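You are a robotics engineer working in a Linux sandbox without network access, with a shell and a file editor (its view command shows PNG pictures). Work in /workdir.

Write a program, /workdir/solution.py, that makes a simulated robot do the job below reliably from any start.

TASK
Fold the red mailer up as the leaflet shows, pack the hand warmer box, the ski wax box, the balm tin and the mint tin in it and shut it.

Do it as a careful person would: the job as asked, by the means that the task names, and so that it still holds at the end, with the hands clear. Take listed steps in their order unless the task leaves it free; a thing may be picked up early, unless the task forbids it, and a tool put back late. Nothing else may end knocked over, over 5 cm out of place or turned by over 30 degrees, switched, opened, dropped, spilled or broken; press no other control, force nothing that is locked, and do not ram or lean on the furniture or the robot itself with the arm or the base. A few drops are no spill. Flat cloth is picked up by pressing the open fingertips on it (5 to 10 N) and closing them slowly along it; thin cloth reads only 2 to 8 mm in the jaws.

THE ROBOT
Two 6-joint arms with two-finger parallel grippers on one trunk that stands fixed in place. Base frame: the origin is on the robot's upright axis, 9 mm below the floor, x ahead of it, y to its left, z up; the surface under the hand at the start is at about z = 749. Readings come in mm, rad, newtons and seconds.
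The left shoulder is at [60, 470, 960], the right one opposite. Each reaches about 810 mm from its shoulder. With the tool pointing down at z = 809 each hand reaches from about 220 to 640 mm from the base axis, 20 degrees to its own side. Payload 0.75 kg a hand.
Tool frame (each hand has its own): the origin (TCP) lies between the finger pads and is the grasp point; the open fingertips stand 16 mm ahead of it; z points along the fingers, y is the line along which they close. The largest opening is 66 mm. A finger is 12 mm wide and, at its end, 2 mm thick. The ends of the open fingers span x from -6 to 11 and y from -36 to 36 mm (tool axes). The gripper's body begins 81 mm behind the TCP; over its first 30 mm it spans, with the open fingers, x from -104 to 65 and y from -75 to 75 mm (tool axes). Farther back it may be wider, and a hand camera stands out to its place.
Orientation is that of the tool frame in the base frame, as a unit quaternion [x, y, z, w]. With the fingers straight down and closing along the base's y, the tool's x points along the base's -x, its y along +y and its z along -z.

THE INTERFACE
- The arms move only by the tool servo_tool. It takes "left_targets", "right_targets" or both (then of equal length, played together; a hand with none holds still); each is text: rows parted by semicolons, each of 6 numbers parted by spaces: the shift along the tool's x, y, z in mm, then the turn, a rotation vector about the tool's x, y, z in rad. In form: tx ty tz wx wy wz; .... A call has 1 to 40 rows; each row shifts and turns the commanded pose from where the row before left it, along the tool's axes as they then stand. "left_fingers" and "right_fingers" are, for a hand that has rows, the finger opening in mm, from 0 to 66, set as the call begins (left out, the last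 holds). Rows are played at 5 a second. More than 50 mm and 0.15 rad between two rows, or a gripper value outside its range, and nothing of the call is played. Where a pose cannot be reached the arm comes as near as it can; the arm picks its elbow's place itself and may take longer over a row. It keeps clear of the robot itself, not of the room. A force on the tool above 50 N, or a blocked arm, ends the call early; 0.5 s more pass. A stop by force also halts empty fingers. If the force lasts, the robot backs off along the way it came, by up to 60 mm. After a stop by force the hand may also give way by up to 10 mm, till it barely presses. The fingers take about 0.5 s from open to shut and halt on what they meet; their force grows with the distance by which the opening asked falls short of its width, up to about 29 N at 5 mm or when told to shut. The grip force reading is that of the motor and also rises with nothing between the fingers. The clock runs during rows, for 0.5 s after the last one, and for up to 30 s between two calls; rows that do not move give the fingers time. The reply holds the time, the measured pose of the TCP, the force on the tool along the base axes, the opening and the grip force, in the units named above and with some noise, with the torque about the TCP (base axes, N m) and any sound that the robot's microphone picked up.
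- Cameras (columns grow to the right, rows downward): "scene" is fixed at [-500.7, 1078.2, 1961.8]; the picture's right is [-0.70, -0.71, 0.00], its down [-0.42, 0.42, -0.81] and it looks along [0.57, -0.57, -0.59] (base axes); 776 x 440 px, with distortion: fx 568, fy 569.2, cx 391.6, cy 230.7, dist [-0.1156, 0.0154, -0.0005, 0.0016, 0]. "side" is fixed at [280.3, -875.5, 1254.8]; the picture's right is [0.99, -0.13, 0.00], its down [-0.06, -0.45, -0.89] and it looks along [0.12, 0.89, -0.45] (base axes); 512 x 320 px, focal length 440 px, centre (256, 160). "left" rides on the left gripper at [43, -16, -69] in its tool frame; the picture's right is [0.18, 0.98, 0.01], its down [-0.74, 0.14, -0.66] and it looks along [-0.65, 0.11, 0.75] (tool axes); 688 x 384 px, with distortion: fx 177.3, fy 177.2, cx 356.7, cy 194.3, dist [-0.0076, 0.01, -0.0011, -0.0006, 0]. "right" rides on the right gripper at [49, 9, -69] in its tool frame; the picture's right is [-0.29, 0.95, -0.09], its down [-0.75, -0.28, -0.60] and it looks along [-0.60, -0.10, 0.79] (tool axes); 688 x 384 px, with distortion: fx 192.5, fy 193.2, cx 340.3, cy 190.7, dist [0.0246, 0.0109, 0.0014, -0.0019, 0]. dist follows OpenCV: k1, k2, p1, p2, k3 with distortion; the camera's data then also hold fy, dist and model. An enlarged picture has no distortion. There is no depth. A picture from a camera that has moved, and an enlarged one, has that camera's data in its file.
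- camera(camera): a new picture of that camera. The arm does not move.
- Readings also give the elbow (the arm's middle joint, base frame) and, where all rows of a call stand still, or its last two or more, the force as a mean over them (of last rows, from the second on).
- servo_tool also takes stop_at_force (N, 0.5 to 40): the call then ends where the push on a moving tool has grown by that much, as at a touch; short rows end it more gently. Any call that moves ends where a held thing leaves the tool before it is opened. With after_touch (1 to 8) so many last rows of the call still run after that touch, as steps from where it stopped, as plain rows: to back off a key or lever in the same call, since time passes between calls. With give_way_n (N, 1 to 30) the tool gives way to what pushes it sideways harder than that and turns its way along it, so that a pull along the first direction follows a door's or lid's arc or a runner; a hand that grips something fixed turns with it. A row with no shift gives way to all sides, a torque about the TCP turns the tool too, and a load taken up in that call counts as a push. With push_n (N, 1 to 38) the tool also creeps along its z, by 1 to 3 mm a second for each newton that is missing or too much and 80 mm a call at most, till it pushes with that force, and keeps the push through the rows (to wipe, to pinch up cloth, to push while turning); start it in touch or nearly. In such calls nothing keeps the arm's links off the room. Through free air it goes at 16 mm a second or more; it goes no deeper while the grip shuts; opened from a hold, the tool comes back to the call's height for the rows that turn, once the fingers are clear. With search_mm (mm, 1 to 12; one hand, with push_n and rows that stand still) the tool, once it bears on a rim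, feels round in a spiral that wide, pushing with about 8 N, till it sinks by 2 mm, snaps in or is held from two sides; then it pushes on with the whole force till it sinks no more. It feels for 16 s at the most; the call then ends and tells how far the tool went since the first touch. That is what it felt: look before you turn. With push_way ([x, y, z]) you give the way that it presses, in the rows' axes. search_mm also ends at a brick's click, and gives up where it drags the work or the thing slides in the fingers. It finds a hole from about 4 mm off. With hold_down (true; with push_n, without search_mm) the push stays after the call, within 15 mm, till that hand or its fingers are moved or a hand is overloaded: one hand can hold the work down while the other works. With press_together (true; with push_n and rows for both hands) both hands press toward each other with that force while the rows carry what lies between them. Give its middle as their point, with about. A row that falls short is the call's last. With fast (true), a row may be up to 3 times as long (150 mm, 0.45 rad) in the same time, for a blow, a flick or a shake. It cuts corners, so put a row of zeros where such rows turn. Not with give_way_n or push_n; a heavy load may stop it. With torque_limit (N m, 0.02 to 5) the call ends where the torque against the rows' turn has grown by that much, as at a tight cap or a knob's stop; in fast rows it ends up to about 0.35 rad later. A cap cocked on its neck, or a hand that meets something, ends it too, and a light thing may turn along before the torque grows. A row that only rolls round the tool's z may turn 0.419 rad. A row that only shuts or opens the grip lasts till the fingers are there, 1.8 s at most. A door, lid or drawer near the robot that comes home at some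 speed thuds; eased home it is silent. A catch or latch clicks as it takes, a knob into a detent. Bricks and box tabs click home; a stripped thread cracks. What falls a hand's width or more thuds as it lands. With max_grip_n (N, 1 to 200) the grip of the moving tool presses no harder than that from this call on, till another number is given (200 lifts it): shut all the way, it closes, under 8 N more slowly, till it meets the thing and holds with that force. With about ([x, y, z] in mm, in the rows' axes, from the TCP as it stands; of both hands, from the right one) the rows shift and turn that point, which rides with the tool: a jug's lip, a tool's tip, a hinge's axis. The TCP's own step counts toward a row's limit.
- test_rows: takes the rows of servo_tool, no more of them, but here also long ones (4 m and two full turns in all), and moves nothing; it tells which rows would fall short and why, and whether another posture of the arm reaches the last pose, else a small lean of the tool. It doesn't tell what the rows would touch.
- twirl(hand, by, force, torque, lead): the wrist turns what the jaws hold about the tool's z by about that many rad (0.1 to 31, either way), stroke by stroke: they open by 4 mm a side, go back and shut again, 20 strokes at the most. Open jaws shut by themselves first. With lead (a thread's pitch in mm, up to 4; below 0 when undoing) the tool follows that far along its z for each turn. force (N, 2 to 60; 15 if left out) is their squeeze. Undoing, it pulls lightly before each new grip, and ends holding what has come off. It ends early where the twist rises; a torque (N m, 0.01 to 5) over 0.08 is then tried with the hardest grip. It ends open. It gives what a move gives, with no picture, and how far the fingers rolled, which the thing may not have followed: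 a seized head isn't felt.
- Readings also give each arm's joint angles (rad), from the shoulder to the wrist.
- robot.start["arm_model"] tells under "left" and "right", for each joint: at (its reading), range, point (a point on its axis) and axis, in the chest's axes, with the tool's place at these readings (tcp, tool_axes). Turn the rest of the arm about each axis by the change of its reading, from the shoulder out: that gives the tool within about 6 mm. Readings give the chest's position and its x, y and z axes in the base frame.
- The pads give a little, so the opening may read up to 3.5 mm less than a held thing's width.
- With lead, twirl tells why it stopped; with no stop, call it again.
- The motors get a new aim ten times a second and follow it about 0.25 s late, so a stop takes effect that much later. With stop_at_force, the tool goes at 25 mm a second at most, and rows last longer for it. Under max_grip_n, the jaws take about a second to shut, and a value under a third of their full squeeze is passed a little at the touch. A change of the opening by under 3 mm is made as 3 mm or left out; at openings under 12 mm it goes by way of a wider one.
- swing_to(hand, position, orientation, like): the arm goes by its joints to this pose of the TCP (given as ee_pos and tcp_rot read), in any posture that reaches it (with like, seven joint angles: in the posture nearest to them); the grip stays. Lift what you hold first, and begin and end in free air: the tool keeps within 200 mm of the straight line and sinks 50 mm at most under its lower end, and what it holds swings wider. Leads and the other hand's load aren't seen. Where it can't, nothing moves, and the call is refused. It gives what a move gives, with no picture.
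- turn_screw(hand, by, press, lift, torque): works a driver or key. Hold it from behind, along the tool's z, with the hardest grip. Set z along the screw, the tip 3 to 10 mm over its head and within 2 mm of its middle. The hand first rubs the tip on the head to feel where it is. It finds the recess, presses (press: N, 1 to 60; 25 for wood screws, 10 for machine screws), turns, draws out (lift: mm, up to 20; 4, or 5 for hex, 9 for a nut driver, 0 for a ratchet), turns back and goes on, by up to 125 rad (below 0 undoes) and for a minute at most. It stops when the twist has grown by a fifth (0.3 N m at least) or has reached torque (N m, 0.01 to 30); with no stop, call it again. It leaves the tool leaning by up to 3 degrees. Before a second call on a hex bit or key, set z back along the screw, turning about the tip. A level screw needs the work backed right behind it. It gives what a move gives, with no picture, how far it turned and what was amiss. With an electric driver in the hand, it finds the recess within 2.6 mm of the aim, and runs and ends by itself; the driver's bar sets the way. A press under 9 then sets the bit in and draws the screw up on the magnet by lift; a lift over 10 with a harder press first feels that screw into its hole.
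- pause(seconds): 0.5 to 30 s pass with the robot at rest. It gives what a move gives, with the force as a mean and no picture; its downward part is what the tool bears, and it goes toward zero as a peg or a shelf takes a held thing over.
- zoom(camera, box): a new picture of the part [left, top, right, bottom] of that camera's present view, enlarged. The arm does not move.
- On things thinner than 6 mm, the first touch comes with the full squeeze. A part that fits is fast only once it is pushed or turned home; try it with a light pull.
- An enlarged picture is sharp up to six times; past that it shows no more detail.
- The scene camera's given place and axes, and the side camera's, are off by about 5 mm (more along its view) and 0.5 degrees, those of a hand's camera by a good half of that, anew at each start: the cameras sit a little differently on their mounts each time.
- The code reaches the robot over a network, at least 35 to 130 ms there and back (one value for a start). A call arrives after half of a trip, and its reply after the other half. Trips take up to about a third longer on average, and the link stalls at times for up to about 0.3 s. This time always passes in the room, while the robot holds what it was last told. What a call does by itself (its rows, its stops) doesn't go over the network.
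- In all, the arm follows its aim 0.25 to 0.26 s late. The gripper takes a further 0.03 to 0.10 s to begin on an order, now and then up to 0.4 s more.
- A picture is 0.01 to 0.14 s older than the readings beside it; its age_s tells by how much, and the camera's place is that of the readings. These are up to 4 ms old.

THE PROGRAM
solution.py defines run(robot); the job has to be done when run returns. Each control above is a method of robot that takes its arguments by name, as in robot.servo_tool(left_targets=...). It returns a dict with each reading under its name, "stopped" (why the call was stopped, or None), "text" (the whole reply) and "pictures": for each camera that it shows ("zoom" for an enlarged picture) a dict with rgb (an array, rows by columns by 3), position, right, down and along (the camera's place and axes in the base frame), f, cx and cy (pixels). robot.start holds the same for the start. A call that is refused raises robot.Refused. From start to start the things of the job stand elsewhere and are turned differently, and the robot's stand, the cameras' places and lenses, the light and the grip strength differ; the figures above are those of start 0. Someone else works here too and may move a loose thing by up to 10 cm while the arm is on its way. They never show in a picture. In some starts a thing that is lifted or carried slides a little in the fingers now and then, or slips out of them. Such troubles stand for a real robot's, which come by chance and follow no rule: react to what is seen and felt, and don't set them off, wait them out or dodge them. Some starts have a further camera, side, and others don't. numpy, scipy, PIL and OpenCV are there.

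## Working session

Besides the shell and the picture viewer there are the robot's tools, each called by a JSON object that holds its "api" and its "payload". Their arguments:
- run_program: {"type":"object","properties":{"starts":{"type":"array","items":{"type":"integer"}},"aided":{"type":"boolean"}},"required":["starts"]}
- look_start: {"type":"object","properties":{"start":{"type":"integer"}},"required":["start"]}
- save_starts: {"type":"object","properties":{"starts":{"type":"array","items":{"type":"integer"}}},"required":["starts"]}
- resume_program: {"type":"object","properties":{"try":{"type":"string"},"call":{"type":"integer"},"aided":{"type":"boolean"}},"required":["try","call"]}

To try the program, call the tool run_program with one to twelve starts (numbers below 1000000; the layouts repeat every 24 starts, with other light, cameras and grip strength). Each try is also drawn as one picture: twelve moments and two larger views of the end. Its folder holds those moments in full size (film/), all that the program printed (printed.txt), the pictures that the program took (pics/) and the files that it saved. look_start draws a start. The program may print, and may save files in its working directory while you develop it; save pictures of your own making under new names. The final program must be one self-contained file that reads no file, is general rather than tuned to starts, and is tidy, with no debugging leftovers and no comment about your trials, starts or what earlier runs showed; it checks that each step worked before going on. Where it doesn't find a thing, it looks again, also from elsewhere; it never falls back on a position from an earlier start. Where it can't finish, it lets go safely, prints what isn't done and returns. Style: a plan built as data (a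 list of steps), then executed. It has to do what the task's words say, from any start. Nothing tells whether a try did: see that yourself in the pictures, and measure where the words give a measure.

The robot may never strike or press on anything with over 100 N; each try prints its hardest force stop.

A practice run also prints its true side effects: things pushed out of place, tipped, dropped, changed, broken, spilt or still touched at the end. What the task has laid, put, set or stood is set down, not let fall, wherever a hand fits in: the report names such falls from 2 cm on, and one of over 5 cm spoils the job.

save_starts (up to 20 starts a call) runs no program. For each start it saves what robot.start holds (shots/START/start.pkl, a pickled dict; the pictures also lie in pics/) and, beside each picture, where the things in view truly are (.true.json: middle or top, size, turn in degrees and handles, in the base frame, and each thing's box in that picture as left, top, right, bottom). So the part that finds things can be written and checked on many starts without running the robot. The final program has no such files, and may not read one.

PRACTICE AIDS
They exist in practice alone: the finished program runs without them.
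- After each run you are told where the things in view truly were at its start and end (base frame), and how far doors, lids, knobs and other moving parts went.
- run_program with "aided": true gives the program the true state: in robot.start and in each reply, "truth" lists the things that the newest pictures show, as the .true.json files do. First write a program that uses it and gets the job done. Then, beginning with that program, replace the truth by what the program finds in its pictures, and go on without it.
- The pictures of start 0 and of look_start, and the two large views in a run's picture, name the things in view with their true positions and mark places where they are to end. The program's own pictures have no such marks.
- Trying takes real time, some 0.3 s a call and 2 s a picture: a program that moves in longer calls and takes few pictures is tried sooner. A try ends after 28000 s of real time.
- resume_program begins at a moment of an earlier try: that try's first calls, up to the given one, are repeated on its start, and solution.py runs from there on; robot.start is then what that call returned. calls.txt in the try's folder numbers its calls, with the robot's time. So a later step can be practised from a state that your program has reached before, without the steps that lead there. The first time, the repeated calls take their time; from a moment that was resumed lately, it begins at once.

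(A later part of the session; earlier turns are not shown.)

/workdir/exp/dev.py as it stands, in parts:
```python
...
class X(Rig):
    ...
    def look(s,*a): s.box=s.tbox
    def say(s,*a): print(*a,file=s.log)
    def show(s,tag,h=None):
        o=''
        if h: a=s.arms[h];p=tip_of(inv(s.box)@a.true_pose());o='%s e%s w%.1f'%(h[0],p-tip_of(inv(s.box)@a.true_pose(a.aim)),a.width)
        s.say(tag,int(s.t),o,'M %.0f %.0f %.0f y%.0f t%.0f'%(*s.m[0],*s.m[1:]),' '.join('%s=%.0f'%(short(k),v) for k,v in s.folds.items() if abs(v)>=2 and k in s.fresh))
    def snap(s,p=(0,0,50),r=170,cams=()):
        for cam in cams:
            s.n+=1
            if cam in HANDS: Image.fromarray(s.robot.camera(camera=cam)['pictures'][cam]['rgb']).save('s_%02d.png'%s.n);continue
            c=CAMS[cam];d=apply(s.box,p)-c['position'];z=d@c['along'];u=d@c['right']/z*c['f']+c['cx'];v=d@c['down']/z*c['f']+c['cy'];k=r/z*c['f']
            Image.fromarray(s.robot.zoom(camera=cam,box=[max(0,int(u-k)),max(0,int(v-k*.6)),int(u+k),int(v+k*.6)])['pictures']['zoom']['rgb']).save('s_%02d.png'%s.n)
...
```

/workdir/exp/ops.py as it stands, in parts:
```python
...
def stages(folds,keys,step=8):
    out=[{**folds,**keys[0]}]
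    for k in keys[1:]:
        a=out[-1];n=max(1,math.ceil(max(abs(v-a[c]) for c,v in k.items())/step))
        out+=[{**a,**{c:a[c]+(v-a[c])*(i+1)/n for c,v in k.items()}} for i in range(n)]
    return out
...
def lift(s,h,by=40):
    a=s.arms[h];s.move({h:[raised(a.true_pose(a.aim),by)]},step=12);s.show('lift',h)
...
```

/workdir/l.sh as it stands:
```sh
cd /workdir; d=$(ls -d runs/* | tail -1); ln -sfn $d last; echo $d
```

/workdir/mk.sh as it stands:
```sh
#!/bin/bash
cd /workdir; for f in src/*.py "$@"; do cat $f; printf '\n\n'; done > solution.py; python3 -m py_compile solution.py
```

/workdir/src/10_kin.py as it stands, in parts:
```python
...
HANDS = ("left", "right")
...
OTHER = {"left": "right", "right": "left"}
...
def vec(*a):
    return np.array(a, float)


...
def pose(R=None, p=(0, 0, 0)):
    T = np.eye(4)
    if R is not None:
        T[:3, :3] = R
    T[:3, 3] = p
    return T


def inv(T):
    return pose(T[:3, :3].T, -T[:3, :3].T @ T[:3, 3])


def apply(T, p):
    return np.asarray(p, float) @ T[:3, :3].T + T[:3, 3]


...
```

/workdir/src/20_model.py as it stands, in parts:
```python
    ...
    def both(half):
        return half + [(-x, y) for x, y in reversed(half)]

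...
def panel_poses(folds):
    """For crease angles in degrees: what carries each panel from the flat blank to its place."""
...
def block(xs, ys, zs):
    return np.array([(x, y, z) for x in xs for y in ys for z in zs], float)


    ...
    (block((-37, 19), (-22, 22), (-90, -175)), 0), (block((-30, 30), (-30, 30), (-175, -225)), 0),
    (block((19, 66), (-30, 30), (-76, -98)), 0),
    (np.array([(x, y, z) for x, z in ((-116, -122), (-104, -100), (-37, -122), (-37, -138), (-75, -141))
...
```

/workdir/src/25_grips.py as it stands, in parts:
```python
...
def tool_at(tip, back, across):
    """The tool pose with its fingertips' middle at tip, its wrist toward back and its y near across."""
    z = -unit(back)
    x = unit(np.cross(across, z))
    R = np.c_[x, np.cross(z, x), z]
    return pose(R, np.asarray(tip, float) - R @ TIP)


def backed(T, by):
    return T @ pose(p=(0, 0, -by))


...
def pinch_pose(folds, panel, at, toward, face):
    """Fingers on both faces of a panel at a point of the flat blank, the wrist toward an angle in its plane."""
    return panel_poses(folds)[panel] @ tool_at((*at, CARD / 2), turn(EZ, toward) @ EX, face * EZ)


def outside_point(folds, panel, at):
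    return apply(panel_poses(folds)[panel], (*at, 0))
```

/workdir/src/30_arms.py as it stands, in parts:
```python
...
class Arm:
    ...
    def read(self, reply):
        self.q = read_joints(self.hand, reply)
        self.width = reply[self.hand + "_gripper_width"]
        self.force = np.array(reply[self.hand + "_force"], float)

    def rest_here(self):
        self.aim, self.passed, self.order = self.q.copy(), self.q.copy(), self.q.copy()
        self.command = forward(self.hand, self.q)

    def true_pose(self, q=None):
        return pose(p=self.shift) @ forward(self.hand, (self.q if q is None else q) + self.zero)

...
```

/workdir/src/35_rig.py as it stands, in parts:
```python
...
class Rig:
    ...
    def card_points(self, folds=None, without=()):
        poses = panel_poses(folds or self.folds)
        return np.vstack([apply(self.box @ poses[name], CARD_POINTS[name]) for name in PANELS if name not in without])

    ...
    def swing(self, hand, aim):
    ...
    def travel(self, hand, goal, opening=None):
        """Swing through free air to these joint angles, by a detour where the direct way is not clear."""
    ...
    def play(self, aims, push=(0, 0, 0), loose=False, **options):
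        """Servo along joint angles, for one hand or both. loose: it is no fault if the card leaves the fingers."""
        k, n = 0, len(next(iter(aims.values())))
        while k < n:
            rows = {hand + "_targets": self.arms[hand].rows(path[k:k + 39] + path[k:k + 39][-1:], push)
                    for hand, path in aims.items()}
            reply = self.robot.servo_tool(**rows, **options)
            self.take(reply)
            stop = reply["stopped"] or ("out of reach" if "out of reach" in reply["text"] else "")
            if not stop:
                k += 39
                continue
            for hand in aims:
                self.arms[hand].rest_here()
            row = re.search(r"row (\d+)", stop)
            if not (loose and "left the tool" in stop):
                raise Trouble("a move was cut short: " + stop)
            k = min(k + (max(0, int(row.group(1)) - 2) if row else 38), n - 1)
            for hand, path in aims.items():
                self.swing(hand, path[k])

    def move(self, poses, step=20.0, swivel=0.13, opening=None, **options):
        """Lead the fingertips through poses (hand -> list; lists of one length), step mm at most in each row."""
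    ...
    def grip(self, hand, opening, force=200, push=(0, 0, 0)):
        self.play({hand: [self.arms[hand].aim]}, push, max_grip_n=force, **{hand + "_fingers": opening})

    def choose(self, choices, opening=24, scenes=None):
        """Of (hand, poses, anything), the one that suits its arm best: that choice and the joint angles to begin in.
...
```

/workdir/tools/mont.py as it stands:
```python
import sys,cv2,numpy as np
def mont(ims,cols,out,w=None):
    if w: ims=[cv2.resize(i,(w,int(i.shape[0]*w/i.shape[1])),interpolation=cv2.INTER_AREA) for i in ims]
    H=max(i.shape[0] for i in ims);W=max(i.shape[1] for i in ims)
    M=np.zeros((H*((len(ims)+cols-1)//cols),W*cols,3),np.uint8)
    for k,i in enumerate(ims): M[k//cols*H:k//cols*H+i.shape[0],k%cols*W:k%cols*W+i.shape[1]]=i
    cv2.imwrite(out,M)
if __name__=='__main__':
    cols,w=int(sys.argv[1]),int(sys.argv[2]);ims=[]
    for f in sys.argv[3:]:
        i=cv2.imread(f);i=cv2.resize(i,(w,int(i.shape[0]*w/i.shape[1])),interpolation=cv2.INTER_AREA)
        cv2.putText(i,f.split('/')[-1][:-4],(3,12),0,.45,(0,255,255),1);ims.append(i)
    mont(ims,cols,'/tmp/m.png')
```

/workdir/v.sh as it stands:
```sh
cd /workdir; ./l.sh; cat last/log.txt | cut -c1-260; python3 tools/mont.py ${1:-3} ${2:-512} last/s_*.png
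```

```bash
cd /workdir && cut -c1-170 runs/034_start14/log.txt | head -32; awk '$2>575 && $2<600' runs/034_start14/calls.txt | tr '\n' ';'
```

```text
hold 527 r e[ 0.4 -0.5 -0.3] w49.9 M 355 -15 735 y-88 t0 F=79 B=59 i+=11 fe+=70 be+=68 i-=16
back ear- left -1 [-21.5  47.6  83.7 120.3 -69.8 -93.6] 0.43
at 537 l e[-1.1 -0.5 -2. ] w23.7 M 355 -15 735 y-88 t0 F=79 B=63 i+=11 fe+=70 be+=68 i-=16
shut 538 l e[-0.6 -1.4 -1.2] w1.8 M 355 -15 735 y-88 t0 F=79 B=62 i+=11 fe+=70 be+=68 i-=16 be-=4
fold 546 l e[ 1.  -1.2 -2.3] w1.8 M 355 -14 735 y-88 t0 F=79 B=87 i+=11 fe+=70 be+=68 be-=129
free 552 l e[-1.3 -0.6 -1.8] w23.7 M 356 -14 735 y-88 t0 F=78 B=68 i+=11 fe+=70 be+=68 be-=67
front ear- left 1 [-62.5  22.8 108.3  13.6  41.2  14. ] 0.49
at 559 l e[ 0.5  1.1 -0.5] w23.7 M 356 -14 735 y-88 t0 F=79 B=68 i+=11 fe+=70 be+=68 i-=16 be-=67
shut 560 l e[ 0.3  0.7 -0. ] w1.8 M 356 -14 735 y-88 t0 F=78 B=68 i+=11 fe+=70 be+=68 i-=16 fe-=5 be-=67
fold 567 l e[-0.3  0.4 -0.1] w1.8 M 356 -14 735 y-88 t0 F=72 B=68 i+=11 fe+=70 be+=68 fe-=129 be-=67
free 574 l e[-0.8 -0.4 -1.4] w23.7 M 356 -14 735 y-88 t0 F=78 B=68 i+=11 fe+=70 be+=68 fe-=67 be-=67
lift 576 r e[ 0.4 -0.2 -0.7] w49.9 M 355 -15 735 y-88 t0 F=77 B=68 i+=11 fe+=70 be+=68 fe-=67 be-=67
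hold 583 l e[0.8 1.6 0.4] w49.7 M 355 -15 735 y-88 t0 F=77 B=69 i+=11 fe+=70 be+=68 i-=16 fe-=67 be-=67
[ 12.3  31.3 126.   79.4  48.6 -58.4]
in 593 r e[ 1.  -0.7 -0.9] w21.9 M 355 -15 745 y-88 t6 o+=6 t+=4 i+=17 fe+=70 be+=68 o-=6 i-=16 fe-=67 be-=67
shut 595 r e[-2.8 -1.1  0.9] w3.0 M 354 -17 738 y-88 t2 o+=31 t+=7 i+=9 fe+=70 be+=67 i-=16 fe-=67 be-=67
outer 597 r e[ 1.4 -0.8 -0.2] w2.3 M 353 -17 737 y-88 t1 o+=82 i+=7 fe+=87 be+=85 i-=16 fe-=67 be-=67
top 599 r e[-0.9  0.7  3.6] w2.1 M 354 -18 735 y-88 t0 F=73 B=63 o+=10 t+=95 i+=8 fe+=70 be+=68 i-=16 fe-=67 be-=67
free 604 r e[ 0.3 -0.5 -2.5] w24.2 M 354 -18 735 y-88 t0 F=73 B=63 o+=35 t+=48 i+=10 fe+=70 be+=68 i-=16 fe-=67 be-=67
lift 606 l e[-0.8  0.9  1.1] w49.9 M 352 -16 735 y-88 t0 F=75 B=61 o+=35 t+=48 i+=10 fe+=70 i-=16 fe-=67 be-=67
[66, 66, 56, 45, 35, 27] [-0.   0.5 -0.9]
ears 613 l e[3.5 3.3 5.7] w56.8 M 355 -20 735 y-88 t0 F=73 B=65 o+=35 t+=48 i+=10 fe+=70 i-=16 fe-=67 be-=67
ears 614 l e[2.5 3.4 5. ] w45.5 M 359 -22 735 y-87 t0 F=71 B=71 o+=35 t+=48 i+=10 fe+=70 i-=16 fe-=66 be-=62
ears 616 l e[1.5 4.2 6.2] w35.2 M 359 -24 735 y-86 t0 F=75 B=71 o+=35 t+=48 i+=10 fe+=70 i-=16 fe-=63 be-=60
ears 617 l e[-0.5  0.7 -0.3] w27.1 M 358 -25 735 y-85 t0 F=73 B=69 o+=34 t+=48 i+=10 fe+=70 i-=16 fe-=62 be-=60
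ears 618 l e[-2.3 -1.6 -4.8] w27.1 M 356 -26 735 y-84 t0 F=76 B=67 o+=34 t+=48 i+=10 fe+=70 i-=16 fe-=62 be-=60
[55, 55, 55, 55, 55, 53, 53, 45, 38, 31, 25, 20, 15, 9]
[ 14.   34.6 121.1  81.4  56.7 -59.7]
up 627 r e[ 2.4 -0.2 -1.3] w53.4 M 355 -25 735 y-84 t0 F=75 B=66 o+=75 t+=68 i+=16 fe+=84 be+=82 i-=16 fe-=63 be-=60
r0 628 r e[1.4 2.9 0.5] w53.4 M 357 -25 735 y-84 t0 F=75 B=69 o+=82 t+=78 i+=18 fe+=87 be+=86 i-=16 fe-=62 be-=61
r1 629 r e[-0.2  3.8  5.6] w45.3 M 357 -25 735 y-83 t0 F=73 B=66 o+=87 t+=69 i+=36 fe+=97 be+=96 i-=16 fe-=63 be-=61
TEXT ['stopped in row 3 (right hand): the held thing left the tool; the commanded pose is now the measured one']
224 576.0 s servo_tool;225 577.4 s swing_to;226 578.8 s swing_to;227 580.0 s servo_tool;228 581.2 s servo_tool;229 582.7 s servo_tool;230 583.7 s servo_tool;231 585.7 s swing_to;232 587.4 s swing_to;233 588.6 s servo_tool;234 592.8 s servo_tool;235 593.9 s servo_tool;236 595.1 s servo_tool;237 597.5 s servo_tool;238 599.7 s servo_tool;
```

```bash
cd /workdir && awk '$2>599 && $2<608' runs/034_start14/calls.txt | tr '\n' ';'; cat > exp/f6.py <<'E'
def grab(s,h,panel,at,toward,keys,faces=(1,-1),out=40,w=24):
    s.look();F=stages(s.folds,[{}]+keys);A=s.box
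    def way(face):
        P=[A@pinch_pose(f,panel,at,toward,face) for f in F];return [backed(P[0],out)]+P
    (h,P,face),q=s.choose([(h,way(f),f) for f in faces],6,[s.card_points(f,[panel]) for f in F[:1]+F]);s.say(panel,h,face,np.degrees(q),round(s.merit,2))
    s.travel(h,q,w);s.move({h:P[1:2]},step=8);s.show('at',h)
    s.move({h:P[1:2]*3},opening=0,max_grip_n=200);s.show('shut',h)
    s.move({h:P[2:]});s.show('set',h)
def letgo(s,h,w=24,out=40):
    a=s.arms[h];s.grip(h,w);s.move({h:[backed(a.true_pose(a.aim),out)]},step=12);s.show('letgo',h)
def roll2(s,h,tag,mid,r=30,cams=('side',)):
    s.look();sg=1 if tag=='+' else -1;O,Tp,I='outer'+tag,'top'+tag,'inner'+tag
    def P(o,t,i):
        f={O:o,Tp:t,I:i};B=outside_point(f,I,(sg*(158.1+r),-8));lam=math.radians(min(56,180-o-(t+i)/2))
        c=vec(sg*math.cos(lam),0,-math.sin(lam));n=panel_poses(f)[O][:3,2];w=(outside_point(f,O,(sg*120,0))-B)@n/(c@n);w=55 if w<0 or w>55 or o<80 else w
        return s.box@tool_at(B+c*w/2,(sg*math.sin(lam),-np.interp(o+t+i,(200,260),(0,.42)),math.cos(lam)),-sg*c),w
    F=[P(*a) for a in ((22,49,10),(35,49,10),(48,52,10),(60,55,10),(72,59,11),(82,62,12))]
    G=[P(88,75,15)]+[P(90,90,i) for i in (18,34,48,60,70,79,90)];s.say([int(w) for T,w in F+G])
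    _,q=s.choose([(h,[backed(F[0][0],15)]+[T for T,w in F+G])]);s.say(np.degrees(q))
    s.travel(h,q,F[-1][1]);s.move({h:[T for T,w in F]},step=10,loose=True);s.show('up',h)
    for k,(T,w) in enumerate(G[:-1]):
        s.move({h:[T]},opening=w,step=8,loose=True,max_grip_n=15);s.show('r%d'%k,h)
        if k==2: mid();s.snap(cams=cams)
    T=G[-1][0];s.move({h:[T]*4},opening=0,max_grip_n=25,loose=True);s.show('click',h);s.snap(cams=cams);s.say(s.arms[OTHER[h]].force)
    s.grip(h,34);s.show('open',h);s.move({h:[backed(T,60)]});s.show('free',h);s.snap(cams=cams)
def main(s):
    L,R=HANDS;s.folds.update({'front':73,'back':63});s.swing(R,s.arms[R].q-vec(0,.004,0,0,0,0))
    def mid():
        s.swing(L,s.arms[L].q-vec(0,.004,0,0,0,0));lift(s,L)
        grab(s,L,'front',(-40,-90),-105,[{'front':91}]);letgo(s,L)
        grab(s,L,'back ear-',(-117,87),135,[{'back ear-':80},{'back':91,'back ear-':80}])
    roll2(s,R,'+',mid,cams=('side','right'))
    letgo(s,L)
E
./mk.sh exp/dev.py exp/ops.py exp/f6.py
```

```text
238 599.7 s servo_tool;239 601.1 s servo_tool;240 602.8 s servo_tool;241 604.4 s servo_tool;242 606.0 s servo_tool;243 607.5 s swing_to;
```

{"api": "resume_program", "payload": {"try": "034_start14", "call": 241, "aided": true}}

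```text
start 14: the program ran to its end; ended at 662 s after 44 calls; force stops 0; side effects: none; picture: runs/037_start14/film.png
truly, at the start (base frame, mm): red mailer middle [357.0, 6.0, 735.0], turned -93.0 degrees; hand warmer box middle [453.0, -316.0, 741.0], turned -24.0 degrees; red mailer inside top [361.0, 6.0, 736.0], turned -93.0 degrees; ski wax box middle [340.0, -300.0, 742.0], turned 87.0 degrees; balm tin middle [326.0, 293.0, 742.0], turned -116.0 degrees; mint tin middle [445.0, 304.0, 742.0], turned -64.0 degrees; red mailer left wall top middle [364.0, 161.0, 735.0], turned to -0.0 degrees (shut 90.0, open 0.0); red mailer left outer wall middle [363.0, 128.0, 735.0], turned to -0.0 degrees (shut 90.0, open 0.0); red mailer left inner wall middle [366.0, 192.0, 735.0], turned to -0.0 degrees (shut 90.0, open 0.0); red mailer left back ear middle [441.0, 115.0, 735.0], turned to 0.0 degrees (shut 90.0, open 0.0); red mailer left front ear middle [283.0, 122.0, 735.0], turned to -0.0 degrees (shut 90.0, open 0.0); red mailer left lid wing middle [521.0, 102.0, 735.0], turned to 0.0 degrees (shut 90.0, open 0.0); red mailer back wall middle [438.0, 2.0, 735.0], turned to -0.0 degrees (shut 90.0, open 0.0); red mailer front wall middle [277.0, 10.0, 735.0], turned to 0.0 degrees (shut 90.0, open 0.0); red mailer lid middle [516.0, -1.0, 735.0], turned to -0.0 degrees (shut 90.0, open 0.0); red mailer right front ear middle [273.0, -103.0, 735.0], turned to -0.0 degrees (shut 90.0, open 0.0)
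truly, at the end (base frame, mm): red mailer middle [350.0, -17.0, 735.0], turned -88.0 degrees; hand warmer box middle [453.0, -316.0, 741.0], turned -24.0 degrees; red mailer inside top [354.0, -17.0, 736.0], turned -88.0 degrees; ski wax box middle [312.0, -287.0, 742.0], turned 84.0 degrees; balm tin middle [326.0, 293.0, 742.0], turned -116.0 degrees; mint tin middle [445.0, 304.0, 742.0], turned -64.0 degrees; red mailer right inner wall middle [354.0, -121.0, 795.0], turned to 64.5 degrees (shut 90.0, open 0.0); red mailer right front ear middle [318.0, -114.0, 766.0], turned to 76.2 degrees (shut 90.0, open 0.0); red mailer left back ear middle [388.0, 83.0, 768.0], turned to 67.4 degrees (shut 90.0, open 0.0); red mailer right wall top middle [355.0, -148.0, 783.0], turned to 46.3 degrees (shut 90.0, open 0.0); red mailer left front ear middle [309.0, 80.0, 766.0], turned to 66.8 degrees (shut 90.0, open 0.0); red mailer right outer wall middle [355.0, -129.0, 757.0], turned to 49.8 degrees (shut 90.0, open 0.0); red mailer left lid wing middle [437.0, 89.0, 835.0], turned to 0.4 degrees (shut 90.0, open 0.0); red mailer left outer wall middle [345.0, 105.0, 735.0], turned to 0.1 degrees (shut 90.0, open 0.0); red mailer right back ear middle [396.0, -114.0, 768.0], turned to 69.1 degrees (shut 90.0, open 0.0); red mailer left wall top middle [343.0, 137.0, 735.0], turned to 0.2 degrees (shut 90.0, open 0.0)
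truly, parts that move: red mailer left wall top turns from 90 (shut) to 0 (open) degrees: -0 at the start, -0 to 0.2 on the way, 0.2 at the end; red mailer left outer wall turns from 90 (shut) to 0 (open) degrees: -0 at the start, -0 to 6.2 on the way, 0.1 at the end; red mailer left inner wall turns from 90 (shut) to 0 (open) degrees: -0 at the start, -0 to 16.2 on the way, 16.1 at the end; red mailer left back ear turns from 90 (shut) to 0 (open) degrees: 0 at the start, -0.5 to 129.4 on the way, 67.4 at the end; red mailer left front ear turns from 90 (shut) to 0 (open) degrees: -0 at the start, -1.4 to 129.2 on the way, 66.8 at the end; red mailer left lid wing turns from 90 (shut) to 0 (open) degrees: 0 at the start, 0 to 0.4 on the way, 0.4 at the end; red mailer back wall turns from 90 (shut) to 0 (open) degrees: -0 at the start, -0 to 87.1 on the way, 63.1 at the end; red mailer front wall turns from 90 (shut) to 0 (open) degrees: 0 at the start, 0 to 89.9 on the way, 79.6 at the end
```

```bash
cd /workdir && ./v.sh 2 600
```

```text
runs/037_start14
[55, 55, 55, 55, 55, 53, 53, 45, 38, 31, 25, 20, 15, 9]
[ 16.3  32.7 126.6  89.6  53.2 -63.8]
up 615 r e[0.6 0.9 0.1] w53.4 M 354 -18 735 y-88 t0 F=72 B=63 o+=78 t+=65 i+=16 fe+=85 be+=83 i-=16 fe-=67 be-=67
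r0 616 r e[0.8 0.7 0.7] w53.4 M 354 -18 735 y-88 t0 F=72 B=63 o+=84 t+=76 i+=18 fe+=87 be+=86 i-=16 fe-=67 be-=67
r1 617 r e[0.5 1.6 5.2] w44.2 M 354 -18 735 y-88 t0 F=72 B=63 o+=88 t+=69 i+=38 fe+=94 be+=91 i-=16 fe-=67 be-=67
r2 618 r e[-0.6  2.5  5.7] w38.4 M 354 -17 735 y-88 t0 F=74 B=61 o+=88 t+=66 i+=55 fe+=91 be+=90 i-=16 fe-=67 be-=67
lift 621 l e[-1.1  0.5  0.5] w49.9 M 354 -17 735 y-88 t0 F=72 B=63 o+=88 t+=66 i+=55 fe+=91 be+=90 i-=16 fe-=67 be-=67
front left 1 [-67.7  26.7 103.6  20.5  32.1   5.7] 0.97
at 628 l e[-0.6  1.2  0.3] w23.7 M 354 -17 735 y-88 t0 F=73 B=63 o+=87 t+=66 i+=55 fe+=90 be+=89 fe-=67
shut 630 l e[-0.2  1.6  0.3] w2.3 M 355 -17 735 y-88 t0 F=73 B=63 o+=87 t+=66 i+=55 fe+=89 be+=89 fe-=67
set 631 l e[-0.8  0.  -0.3] w2.3 M 355 -16 735 y-88 t0 F=90 B=65 o+=86 t+=70 i+=52 fe+=89 be+=88 fe-=67 be-=67
letgo 635 l e[ 0.9  0.9 -0.4] w24.4 M 355 -16 735 y-89 t0 F=80 B=63 o+=86 t+=70 i+=52 fe+=88 be+=88 fe-=67 be-=67
back ear- left -1 [-48.4  26.  102.9   1.8  30.  -33.1] 0.56
at 639 l e[ 0.4 -0.6 -0.6] w24.4 M 355 -16 735 y-89 t0 F=80 B=64 o+=86 t+=70 i+=52 fe+=88 be+=88 fe-=67 be-=67
shut 641 l e[ 1.1 -0.1 -0.7] w1.8 M 355 -16 735 y-89 t0 F=80 B=62 o+=86 t+=70 i+=52 fe+=88 be+=88 fe-=67 be-=67
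set 643 l e[-0.8  8.2  7.8] w2.1 M 352 -16 735 y-86 t0 F=78 B=69 o+=87 t+=65 i+=57 fe+=89 be+=88 fe-=67 be-=80
TEXT ['stopped in row 3 (right hand): the held thing left the tool; the commanded pose is now the measured one']
r3 647 r e[-1.4  0.9  2.7] w30.1 M 352 -16 735 y-87 t0 F=79 B=71 o+=88 t+=59 i+=83 fe+=89 be+=89 fe-=67 be-=80
TEXT ['stopped in row 3 (right hand): the held thing left the tool; the commanded pose is now the measured one']
r4 650 r e[-2.5  1.2  4.2] w25.1 M 352 -16 735 y-87 t0 F=80 B=71 o+=89 t+=54 i+=97 fe+=89 be+=89 fe-=67 be-=80
r5 651 r e[-3.7  1.7  5.3] w21.4 M 352 -16 735 y-87 t0 F=80 B=71 o+=89 t+=52 i+=104 fe+=89 be+=89 fe-=67 be-=80
r6 653 r e[-5.6  1.1  6.1] w19.3 M 353 -16 735 y-87 t0 F=79 B=73 o+=89 t+=50 i+=108 fe+=89 be+=89 fe-=67 be-=80
click 654 r e[-5.6  1.9  5.7] w15.6 M 353 -16 735 y-87 t0 F=79 B=73 o+=90 t+=50 i+=114 fe+=89 be+=89 fe-=67 be-=79
[-0.9 -0.8  0.8]
open 657 r e[-7.3  1.   6.5] w33.8 M 353 -17 735 y-87 t0 F=79 B=73 o+=88 t+=51 i+=96 fe+=89 be+=89 fe-=67 be-=79
free 658 r e[ 1.6 -0.8  2.2] w33.8 M 351 -16 735 y-88 t0 F=77 B=72 o+=50 t+=46 i+=64 fe+=76 be+=72 fe-=67 be-=80
letgo 661 l e[ 0.9 10.3 15.2] w23.7 M 350 -17 735 y-88 t0 F=79 B=69 o+=50 t+=46 i+=64 fe+=76 be+=69 fe-=67 be-=67
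```

View /tmp/m.png

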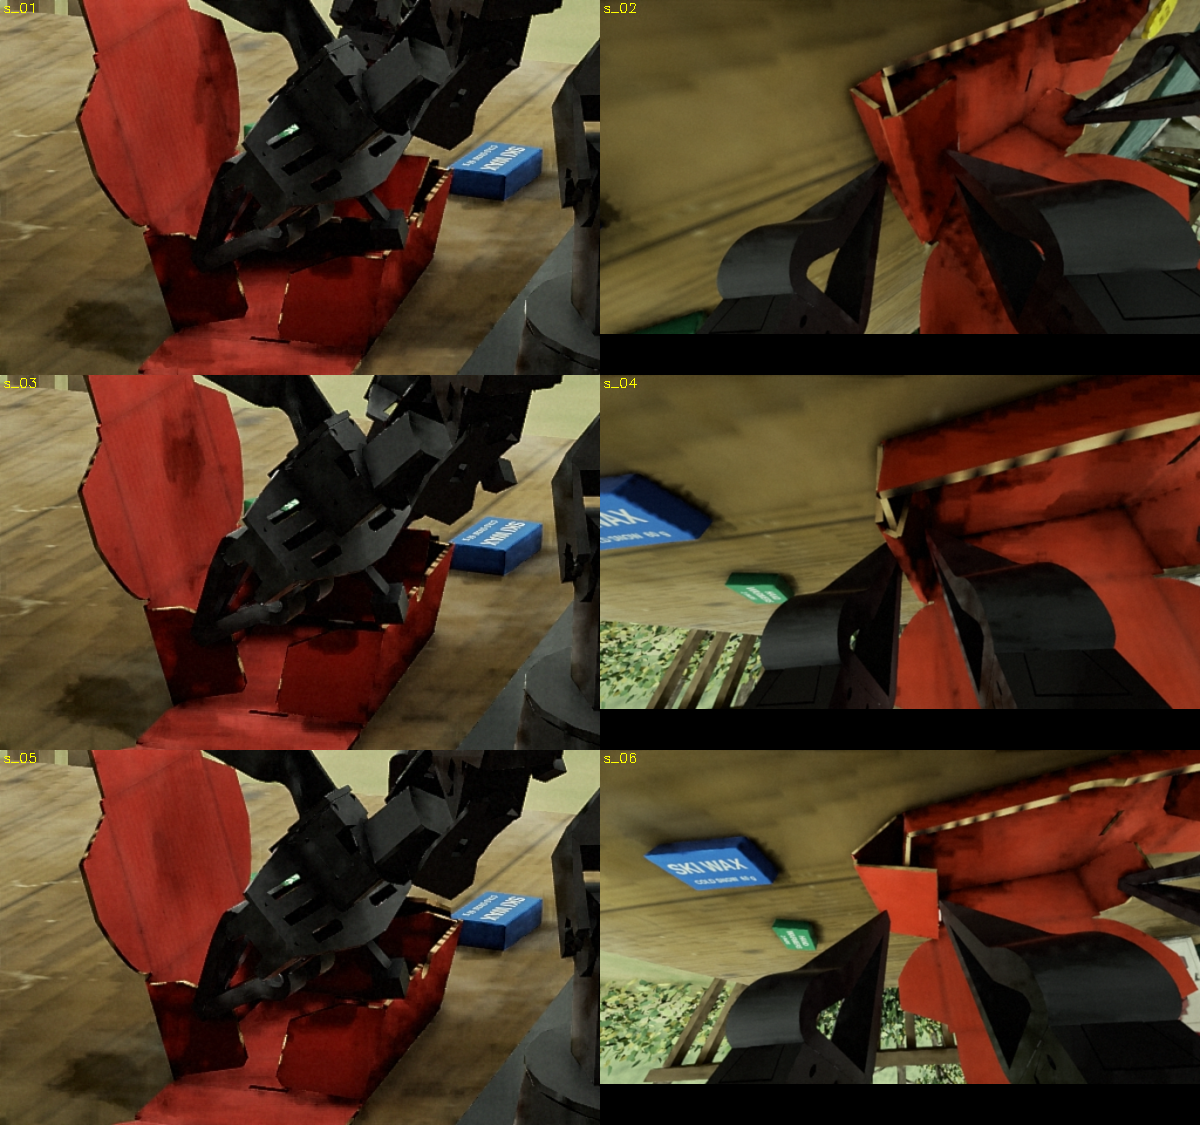

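```bash
cd /workdir
python3 - <<'E'
exec(open('tools/chk.py').read())
import pickle
for n in range(24):
    st=pickle.load(open(f'shots/{n}/start.pkl','rb'));o=[]
    for h in HANDS:
        T=pose(Rotation.from_quat(st[h+'_tcp_rot']).as_matrix(),st[h+'_ee_pos']);c=st['pictures'][h]
        o+=[apply(inv(T),c['position']).round(0),np.round(T[:3,:3].T@c['along']*100),int(c['f'])]
    print(n,*o,c['rgb'].shape[:2],list(st['pictures']),{k:v for k,v in c.items() if k=='model'})
print(c.keys())
E
```

```text
0 [ 44. -17. -69.] [-65.  12.  75.] 177 [ 49.   9. -69.] [-60. -10.  79.] 192 (384, 688) ['scene', 'right', 'left', 'side'] {'model': 'radial'}
1 [ 50. -10. -73.] [-60.  16.  79.] 173 [ 55.  10. -71.] [-64. -18.  75.] 213 (384, 688) ['scene', 'right', 'left', 'side'] {'model': 'radial'}
2 [ 53. -15. -73.] [-56.  22.  80.] 184 [ 54.  11. -72.] [-53. -21.  82.] 226 (384, 688) ['scene', 'right', 'left', 'side'] {'model': 'radial'}
3 [ 48. -13. -74.] [-58.  13.  81.] 273 [ 47.  12. -70.] [-59. -16.  79.] 229 (384, 688) ['scene', 'right', 'left', 'side'] {'model': 'radial'}
4 [ 53. -20. -72.] [-51.  19.  84.] 151 [ 52.  17. -72.] [-58. -18.  79.] 165 (384, 688) ['scene', 'right', 'left', 'side'] {'model': 'radial'}
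5 [ 55. -19. -73.] [-58.  21.  79.] 170 [ 51.   7. -71.] [-52. -16.  84.] 214 (384, 688) ['scene', 'right', 'left', 'side'] {'model': 'radial'}
6 [ 48. -16. -71.] [-55.   9.  83.] 184 [ 53.  19. -72.] [-60. -11.  79.] 208 (384, 688) ['scene', 'right', 'left', 'side'] {'model': 'radial'}
7 [ 54. -13. -71.] [-51.  14.  85.] 176 [ 57.  13. -73.] [-62. -10.  78.] 258 (384, 688) ['scene', 'right', 'left', 'side'] {'model': 'radial'}
8 [ 57. -16. -74.] [-63.  17.  75.] 255 [ 54.   9. -70.] [-53. -14.  84.] 174 (384, 688) ['scene', 'right', 'left', 'side'] {'model': 'radial'}
9 [ 55. -22. -73.] [-55.  10.  83.] 162 [ 55.  10. -72.] [-56. -14.  82.] 218 (384, 688) ['scene', 'right', 'left', 'side'] {'model': 'radial'}
10 [ 52. -15. -69.] [-52.  17.  84.] 266 [ 56.  17. -73.] [-52. -20.  83.] 186 (384, 688) ['scene', 'right', 'left', 'side'] {'model': 'radial'}
11 [ 52.  -8. -68.] [-55.  20.  81.] 155 [ 52.  20. -69.] [-59. -11.  80.] 185 (384, 688) ['scene', 'right', 'left', 'side'] {'model': 'radial'}
12 [ 46. -14. -70.] [-62.  18.  76.] 283 [ 47.  12. -69.] [-51. -15.  85.] 218 (384, 688) ['scene', 'right', 'left', 'side'] {'model': 'radial'}
13 [ 49. -15. -69.] [-63.  20.  75.] 169 [ 49.  18. -70.] [-58. -17.  80.] 167 (384, 688) ['scene', 'right', 'left', 'side'] {'model': 'radial'}
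14 [ 55. -17. -74.] [-58.   8.  81.] 188 [ 54.   8. -70.] [-53. -14.  84.] 183 (384, 688) ['scene', 'right', 'left', 'side'] {'model': 'radial'}
15 [ 51. -11. -74.] [-64.  17.  75.] 160 [ 49.   8. -70.] [-58. -13.  80.] 255 (384, 688) ['scene', 'right', 'left', 'side'] {'model': 'radial'}
16 [ 49. -12. -72.] [-55.  19.  81.] 185 [ 48.   8. -72.] [-57. -16.  80.] 173 (384, 688) ['scene', 'right', 'left', 'side'] {'model': 'radial'}
17 [ 47. -13. -70.] [-51.  17.  84.] 254 [ 46.  11. -71.] [-58. -17.  79.] 187 (384, 688) ['scene', 'right', 'left', 'side'] {'model': 'radial'}
18 [ 48. -18. -73.] [-57.  19.  80.] 174 [ 50.  15. -73.] [-53. -12.  84.] 228 (384, 688) ['scene', 'right', 'left', 'side'] {'model': 'radial'}
19 [ 49. -17. -73.] [-58.  11.  81.] 181 [ 52.   7. -68.] [-65. -12.  75.] 228 (384, 688) ['scene', 'right', 'left', 'side'] {'model': 'radial'}
20 [ 45. -13. -70.] [-60.  22.  77.] 188 [ 53.  18. -74.] [-60. -14.  79.] 175 (384, 688) ['scene', 'right', 'left', 'side'] {'model': 'radial'}
21 [ 54. -10. -69.] [-58.  11.  81.] 243 [ 54.  12. -73.] [-53. -20.  82.] 158 (384, 688) ['scene', 'right', 'left', 'side'] {'model': 'radial'}
22 [ 53. -12. -71.] [-60.  10.  79.] 233 [ 54.   9. -72.] [-51. -20.  84.] 195 (384, 688) ['scene', 'right', 'left', 'side'] {'model': 'radial'}
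23 [ 53. -12. -69.] [-51.  16.  84.] 160 [ 49.  10. -70.] [-65. -14.  75.] 263 (384, 688) ['scene', 'right', 'left', 'side'] {'model': 'radial'}
dict_keys(['position', 'right', 'down', 'along', 'f', 'cx', 'cy', 'fy', 'dist', 'model', 'age_s', 'rgb'])
```

```bash
cd /workdir && python3 - <<'E'
import re
p='src/20_model.py';s=open(p).read()
s=s.replace("(block((19, 66), (-30, 30), (-76, -98)), 0),","(np.vstack([block((19,), (-25, 25), (-84, -102)), block((48, 78), (-34, 34), (-70, -98))]), 0),");open(p,'w').write(s)
p='src/35_rig.py';s=open(p).read()
s=s.replace("""            for hand in aims:
                self.arms[hand].rest_here()
""","""            others = {hand: [self.arms[hand].aim] * n for hand in HANDS}
            for hand in HANDS:
                self.arms[hand].rest_here()
""").replace("for hand, path in aims.items():\n                self.swing(hand, path[k])","for hand, path in {**others, **aims}.items():\n                self.swing(hand, path[k])")
open(p,'w').write(s)
E
sed -i "s/(-117,87),135,\[{'back ear-':80}/(-117,87),124,[{'back ear-':80}/" exp/f6.py; ./mk.sh exp/dev.py exp/ops.py exp/f6.py
```

```text
(no output)
```

{"api": "resume_program", "payload": {"try": "034_start14", "call": 241, "aided": true}}

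```text
start 14: the program ran to its end; ended at 661 s after 43 calls; force stops 0; side effects: none; picture: runs/038_start14/film.png
truly, at the start (base frame, mm): red mailer middle [357.0, 6.0, 735.0], turned -93.0 degrees; hand warmer box middle [453.0, -316.0, 741.0], turned -24.0 degrees; red mailer inside top [361.0, 6.0, 736.0], turned -93.0 degrees; ski wax box middle [340.0, -300.0, 742.0], turned 87.0 degrees; balm tin middle [326.0, 293.0, 742.0], turned -116.0 degrees; mint tin middle [445.0, 304.0, 742.0], turned -64.0 degrees; red mailer left wall top middle [364.0, 161.0, 735.0], turned to -0.0 degrees (shut 90.0, open 0.0); red mailer left outer wall middle [363.0, 128.0, 735.0], turned to -0.0 degrees (shut 90.0, open 0.0); red mailer left inner wall middle [366.0, 192.0, 735.0], turned to -0.0 degrees (shut 90.0, open 0.0); red mailer left back ear middle [441.0, 115.0, 735.0], turned to 0.0 degrees (shut 90.0, open 0.0); red mailer left front ear middle [283.0, 122.0, 735.0], turned to -0.0 degrees (shut 90.0, open 0.0); red mailer left lid wing middle [521.0, 102.0, 735.0], turned to 0.0 degrees (shut 90.0, open 0.0); red mailer back wall middle [438.0, 2.0, 735.0], turned to -0.0 degrees (shut 90.0, open 0.0); red mailer front wall middle [277.0, 10.0, 735.0], turned to 0.0 degrees (shut 90.0, open 0.0); red mailer lid middle [516.0, -1.0, 735.0], turned to -0.0 degrees (shut 90.0, open 0.0); red mailer right front ear middle [273.0, -103.0, 735.0], turned to -0.0 degrees (shut 90.0, open 0.0)
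truly, at the end (base frame, mm): red mailer middle [337.0, -16.0, 735.0], turned -91.0 degrees; hand warmer box middle [453.0, -316.0, 741.0], turned -24.0 degrees; red mailer inside top [341.0, -16.0, 736.0], turned -91.0 degrees; ski wax box middle [312.0, -287.0, 742.0], turned 84.0 degrees; balm tin middle [326.0, 293.0, 742.0], turned -116.0 degrees; mint tin middle [445.0, 304.0, 742.0], turned -64.0 degrees; red mailer right inner wall middle [334.0, -120.0, 796.0], turned to 62.1 degrees (shut 90.0, open 0.0); red mailer left back ear middle [381.0, 81.0, 768.0], turned to 67.5 degrees (shut 90.0, open 0.0); red mailer right wall top middle [334.0, -147.0, 782.0], turned to 47.8 degrees (shut 90.0, open 0.0); red mailer left front ear middle [302.0, 83.0, 766.0], turned to 66.8 degrees (shut 90.0, open 0.0); red mailer right front ear middle [299.0, -111.0, 766.0], turned to 76.1 degrees (shut 90.0, open 0.0); red mailer right outer wall middle [334.0, -128.0, 757.0], turned to 49.6 degrees (shut 90.0, open 0.0); red mailer left outer wall middle [339.0, 106.0, 735.0], turned to 0.1 degrees (shut 90.0, open 0.0); red mailer right back ear middle [377.0, -115.0, 768.0], turned to 69.2 degrees (shut 90.0, open 0.0); red mailer left lid wing middle [430.0, 85.0, 835.0], turned to 0.4 degrees (shut 90.0, open 0.0); red mailer left wall top middle [340.0, 139.0, 735.0], turned to 0.2 degrees (shut 90.0, open 0.0)
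truly, parts that move: red mailer left wall top turns from 90 (shut) to 0 (open) degrees: -0 at the start, -0 to 0.2 on the way, 0.2 at the end; red mailer left outer wall turns from 90 (shut) to 0 (open) degrees: -0 at the start, -0 to 0.1 on the way, 0.1 at the end; red mailer left inner wall turns from 90 (shut) to 0 (open) degrees: -0 at the start, -0 to 16.1 on the way, 16.1 at the end; red mailer left back ear turns from 90 (shut) to 0 (open) degrees: 0 at the start, 0 to 81.2 on the way, 67.5 at the end; red mailer left front ear turns from 90 (shut) to 0 (open) degrees: -0 at the start, -0 to 66.9 on the way, 66.8 at the end; red mailer left lid wing turns from 90 (shut) to 0 (open) degrees: 0 at the start, 0 to 0.4 on the way, 0.4 at the end; red mailer back wall turns from 90 (shut) to 0 (open) degrees: -0 at the start, -0 to 63.3 on the way, 63.1 at the end; red mailer front wall turns from 90 (shut) to 0 (open) degrees: 0 at the start, 0 to 90.3 on the way, 79.6 at the end
```

```bash
cd /workdir && ./v.sh 2 600
```

```text
runs/038_start14
[55, 55, 55, 55, 55, 53, 53, 45, 38, 31, 25, 20, 15, 9]
[ 16.3  32.7 126.6  89.6  53.2 -63.8]
up 615 r e[ 1.3  0.4 -0.5] w53.4 M 354 -18 735 y-88 t0 F=72 B=63 o+=78 t+=64 i+=16 fe+=85 be+=83 i-=16 fe-=67 be-=67
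r0 616 r e[0.9 0.6 1.4] w53.4 M 354 -18 735 y-88 t0 F=72 B=63 o+=83 t+=76 i+=18 fe+=87 be+=86 i-=16 fe-=67 be-=67
r1 617 r e[0.2 1.2 5.4] w44.4 M 354 -18 735 y-88 t0 F=72 B=63 o+=88 t+=68 i+=37 fe+=96 be+=92 i-=16 fe-=67 be-=67
r2 618 r e[0.4 2.3 4.7] w36.8 M 354 -18 735 y-88 t0 F=72 B=63 o+=88 t+=65 i+=60 fe+=91 be+=90 i-=16 fe-=67 be-=67
lift 621 l e[-0.2  0.2  1.1] w49.9 M 354 -16 735 y-88 t0 F=72 B=63 o+=87 t+=66 i+=57 fe+=89 be+=88 i-=16 fe-=67 be-=67
front left 1 [-67.7  26.6 103.9  20.6  32.    5.6] 0.97
at 628 l e[-0.7  1.3 -1.3] w23.7 M 354 -16 735 y-88 t0 F=73 B=63 o+=87 t+=66 i+=56 fe+=88 be+=88 fe-=67
shut 630 l e[ 0.1  1.6 -0.7] w2.3 M 355 -17 735 y-88 t0 F=73 B=63 o+=87 t+=66 i+=56 fe+=88 be+=88 fe-=67
set 631 l e[-0.6 -0.2 -1.7] w2.3 M 354 -16 735 y-88 t0 F=90 B=63 o+=86 t+=69 i+=56 fe+=89 be+=88 fe-=67 be-=67
letgo 634 l e[ 0.3  0.8 -0.8] w24.2 M 355 -16 735 y-89 t0 F=80 B=63 o+=86 t+=69 i+=56 fe+=88 be+=88 fe-=67 be-=67
back ear- left 1 [-45.6  30.4  92.5  -8.   45.9 157.3] 0.8
at 639 l e[ 0.2 -0.4 -2. ] w24.2 M 355 -16 735 y-89 t0 F=80 B=64 o+=86 t+=69 i+=55 fe+=88 be+=88 fe-=67 be-=67
shut 641 l e[ 0.8 -0.3 -2.1] w1.8 M 355 -16 735 y-89 t0 F=79 B=62 o+=86 t+=69 i+=56 fe+=88 be+=88 fe-=67 be-=67
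set 643 l e[-1.8  8.7  6.4] w2.3 M 351 -16 735 y-86 t0 F=79 B=69 o+=87 t+=66 i+=59 fe+=89 be+=88 fe-=67 be-=80
TEXT ['stopped in row 3 (right hand): the held thing left the tool; the commanded pose is now the measured one']
r3 648 r e[-0.1  0.8  1.9] w31.1 M 350 -17 735 y-86 t0 F=78 B=69 o+=88 t+=59 i+=82 fe+=89 be+=89 fe-=67 be-=79
r4 649 r e[-1.2  0.5  2.6] w25.8 M 350 -17 735 y-86 t0 F=78 B=69 o+=88 t+=55 i+=95 fe+=89 be+=89 fe-=67 be-=79
r5 650 r e[-2.4  0.7  4. ] w21.9 M 350 -17 735 y-86 t0 F=78 B=70 o+=89 t+=52 i+=103 fe+=89 be+=89 fe-=67 be-=79
r6 651 r e[-3.7  0.2  4.5] w20.0 M 349 -17 735 y-86 t0 F=79 B=69 o+=89 t+=50 i+=107 fe+=89 be+=89 fe-=67 be-=79
click 653 r e[-5.   0.4  4.7] w15.6 M 349 -17 735 y-86 t0 F=79 B=69 o+=90 t+=50 i+=114 fe+=89 be+=89 fe-=67 be-=79
[ 2.9  2.8 13.4]
open 655 r e[-4.  -0.8  1.9] w34.0 M 348 -20 735 y-86 t0 F=79 B=71 o+=89 t+=51 i+=100 fe+=89 be+=89 fe-=67 be-=77
free 656 r e[-1.4  2.2 -0.8] w33.8 M 338 -17 735 y-91 t0 F=77 B=71 o+=50 t+=48 i+=62 fe+=76 be+=70 fe-=67 be-=81
letgo 660 l e[ 0.   0.1 -0.4] w23.9 M 337 -16 735 y-91 t0 F=78 B=68 o+=50 t+=48 i+=62 fe+=76 be+=69 fe-=67 be-=68
```

```bash
cd /workdir && sed -i "s/        if k==2: mid();s.snap(cams=cams)/        if k==2: s.snap(cams=cams)/; s/s.show('up',h)$/s.show('up',h);mid()/" exp/f6.py; ./mk.sh exp/dev.py exp/ops.py exp/f6.py
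```

```text
(no output)
```

{"api": "resume_program", "payload": {"try": "034_start14", "call": 241, "aided": true}}

```text
start 14: the program ran to its end; ended at 656 s after 39 calls; force stops 0; side effects: none; picture: runs/039_start14/film.png
truly, at the start (base frame, mm): red mailer middle [357.0, 6.0, 735.0], turned -93.0 degrees; hand warmer box middle [453.0, -316.0, 741.0], turned -24.0 degrees; red mailer inside top [361.0, 6.0, 736.0], turned -93.0 degrees; ski wax box middle [340.0, -300.0, 742.0], turned 87.0 degrees; balm tin middle [326.0, 293.0, 742.0], turned -116.0 degrees; mint tin middle [445.0, 304.0, 742.0], turned -64.0 degrees; red mailer left wall top middle [364.0, 161.0, 735.0], turned to -0.0 degrees (shut 90.0, open 0.0); red mailer left outer wall middle [363.0, 128.0, 735.0], turned to -0.0 degrees (shut 90.0, open 0.0); red mailer left inner wall middle [366.0, 192.0, 735.0], turned to -0.0 degrees (shut 90.0, open 0.0); red mailer left back ear middle [441.0, 115.0, 735.0], turned to 0.0 degrees (shut 90.0, open 0.0); red mailer left front ear middle [283.0, 122.0, 735.0], turned to -0.0 degrees (shut 90.0, open 0.0); red mailer left lid wing middle [521.0, 102.0, 735.0], turned to 0.0 degrees (shut 90.0, open 0.0); red mailer back wall middle [438.0, 2.0, 735.0], turned to -0.0 degrees (shut 90.0, open 0.0); red mailer front wall middle [277.0, 10.0, 735.0], turned to 0.0 degrees (shut 90.0, open 0.0); red mailer lid middle [516.0, -1.0, 735.0], turned to -0.0 degrees (shut 90.0, open 0.0); red mailer right front ear middle [273.0, -103.0, 735.0], turned to -0.0 degrees (shut 90.0, open 0.0)
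truly, at the end (base frame, mm): red mailer middle [354.0, 52.0, 735.0], turned -93.0 degrees; hand warmer box middle [453.0, -316.0, 741.0], turned -24.0 degrees; red mailer inside top [358.0, 52.0, 736.0], turned -93.0 degrees; ski wax box middle [312.0, -287.0, 742.0], turned 84.0 degrees; balm tin middle [326.0, 293.0, 742.0], turned -116.0 degrees; mint tin middle [445.0, 304.0, 742.0], turned -64.0 degrees; red mailer right inner wall middle [347.0, -85.0, 804.0], turned to 13.3 degrees (shut 90.0, open 0.0); red mailer left front ear middle [320.0, 152.0, 767.0], turned to 66.9 degrees (shut 90.0, open 0.0); red mailer left back ear middle [401.0, 148.0, 768.0], turned to 67.4 degrees (shut 90.0, open 0.0); red mailer right wall top middle [347.0, -88.0, 773.0], turned to 48.3 degrees (shut 90.0, open 0.0); red mailer left outer wall middle [360.0, 174.0, 735.0], turned to 0.6 degrees (shut 90.0, open 0.0); red mailer right front ear middle [311.0, -44.0, 767.0], turned to 70.3 degrees (shut 90.0, open 0.0); red mailer right outer wall middle [348.0, -65.0, 752.0], turned to 36.5 degrees (shut 90.0, open 0.0); red mailer left lid wing middle [451.0, 150.0, 835.0], turned to 0.4 degrees (shut 90.0, open 0.0); red mailer left wall top middle [361.0, 207.0, 735.0], turned to 0.2 degrees (shut 90.0, open 0.0); red mailer right back ear middle [392.0, -49.0, 768.0], turned to 67.5 degrees (shut 90.0, open 0.0)
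truly, parts that move: red mailer left wall top turns from 90 (shut) to 0 (open) degrees: -0 at the start, -0 to 0.2 on the way, 0.2 at the end; red mailer left outer wall turns from 90 (shut) to 0 (open) degrees: -0 at the start, -0 to 0.7 on the way, 0.6 at the end; red mailer left inner wall turns from 90 (shut) to 0 (open) degrees: -0 at the start, -0 to 16.1 on the way, 16.1 at the end; red mailer left back ear turns from 90 (shut) to 0 (open) degrees: 0 at the start, 0 to 83.5 on the way, 67.4 at the end; red mailer left front ear turns from 90 (shut) to 0 (open) degrees: -0 at the start, -0 to 77.3 on the way, 66.9 at the end; red mailer left lid wing turns from 90 (shut) to 0 (open) degrees: 0 at the start, 0 to 0.4 on the way, 0.4 at the end; red mailer back wall turns from 90 (shut) to 0 (open) degrees: -0 at the start, -0 to 63.3 on the way, 62.5 at the end; red mailer front wall turns from 90 (shut) to 0 (open) degrees: 0 at the start, 0 to 89.2 on the way, 78.2 at the end
```

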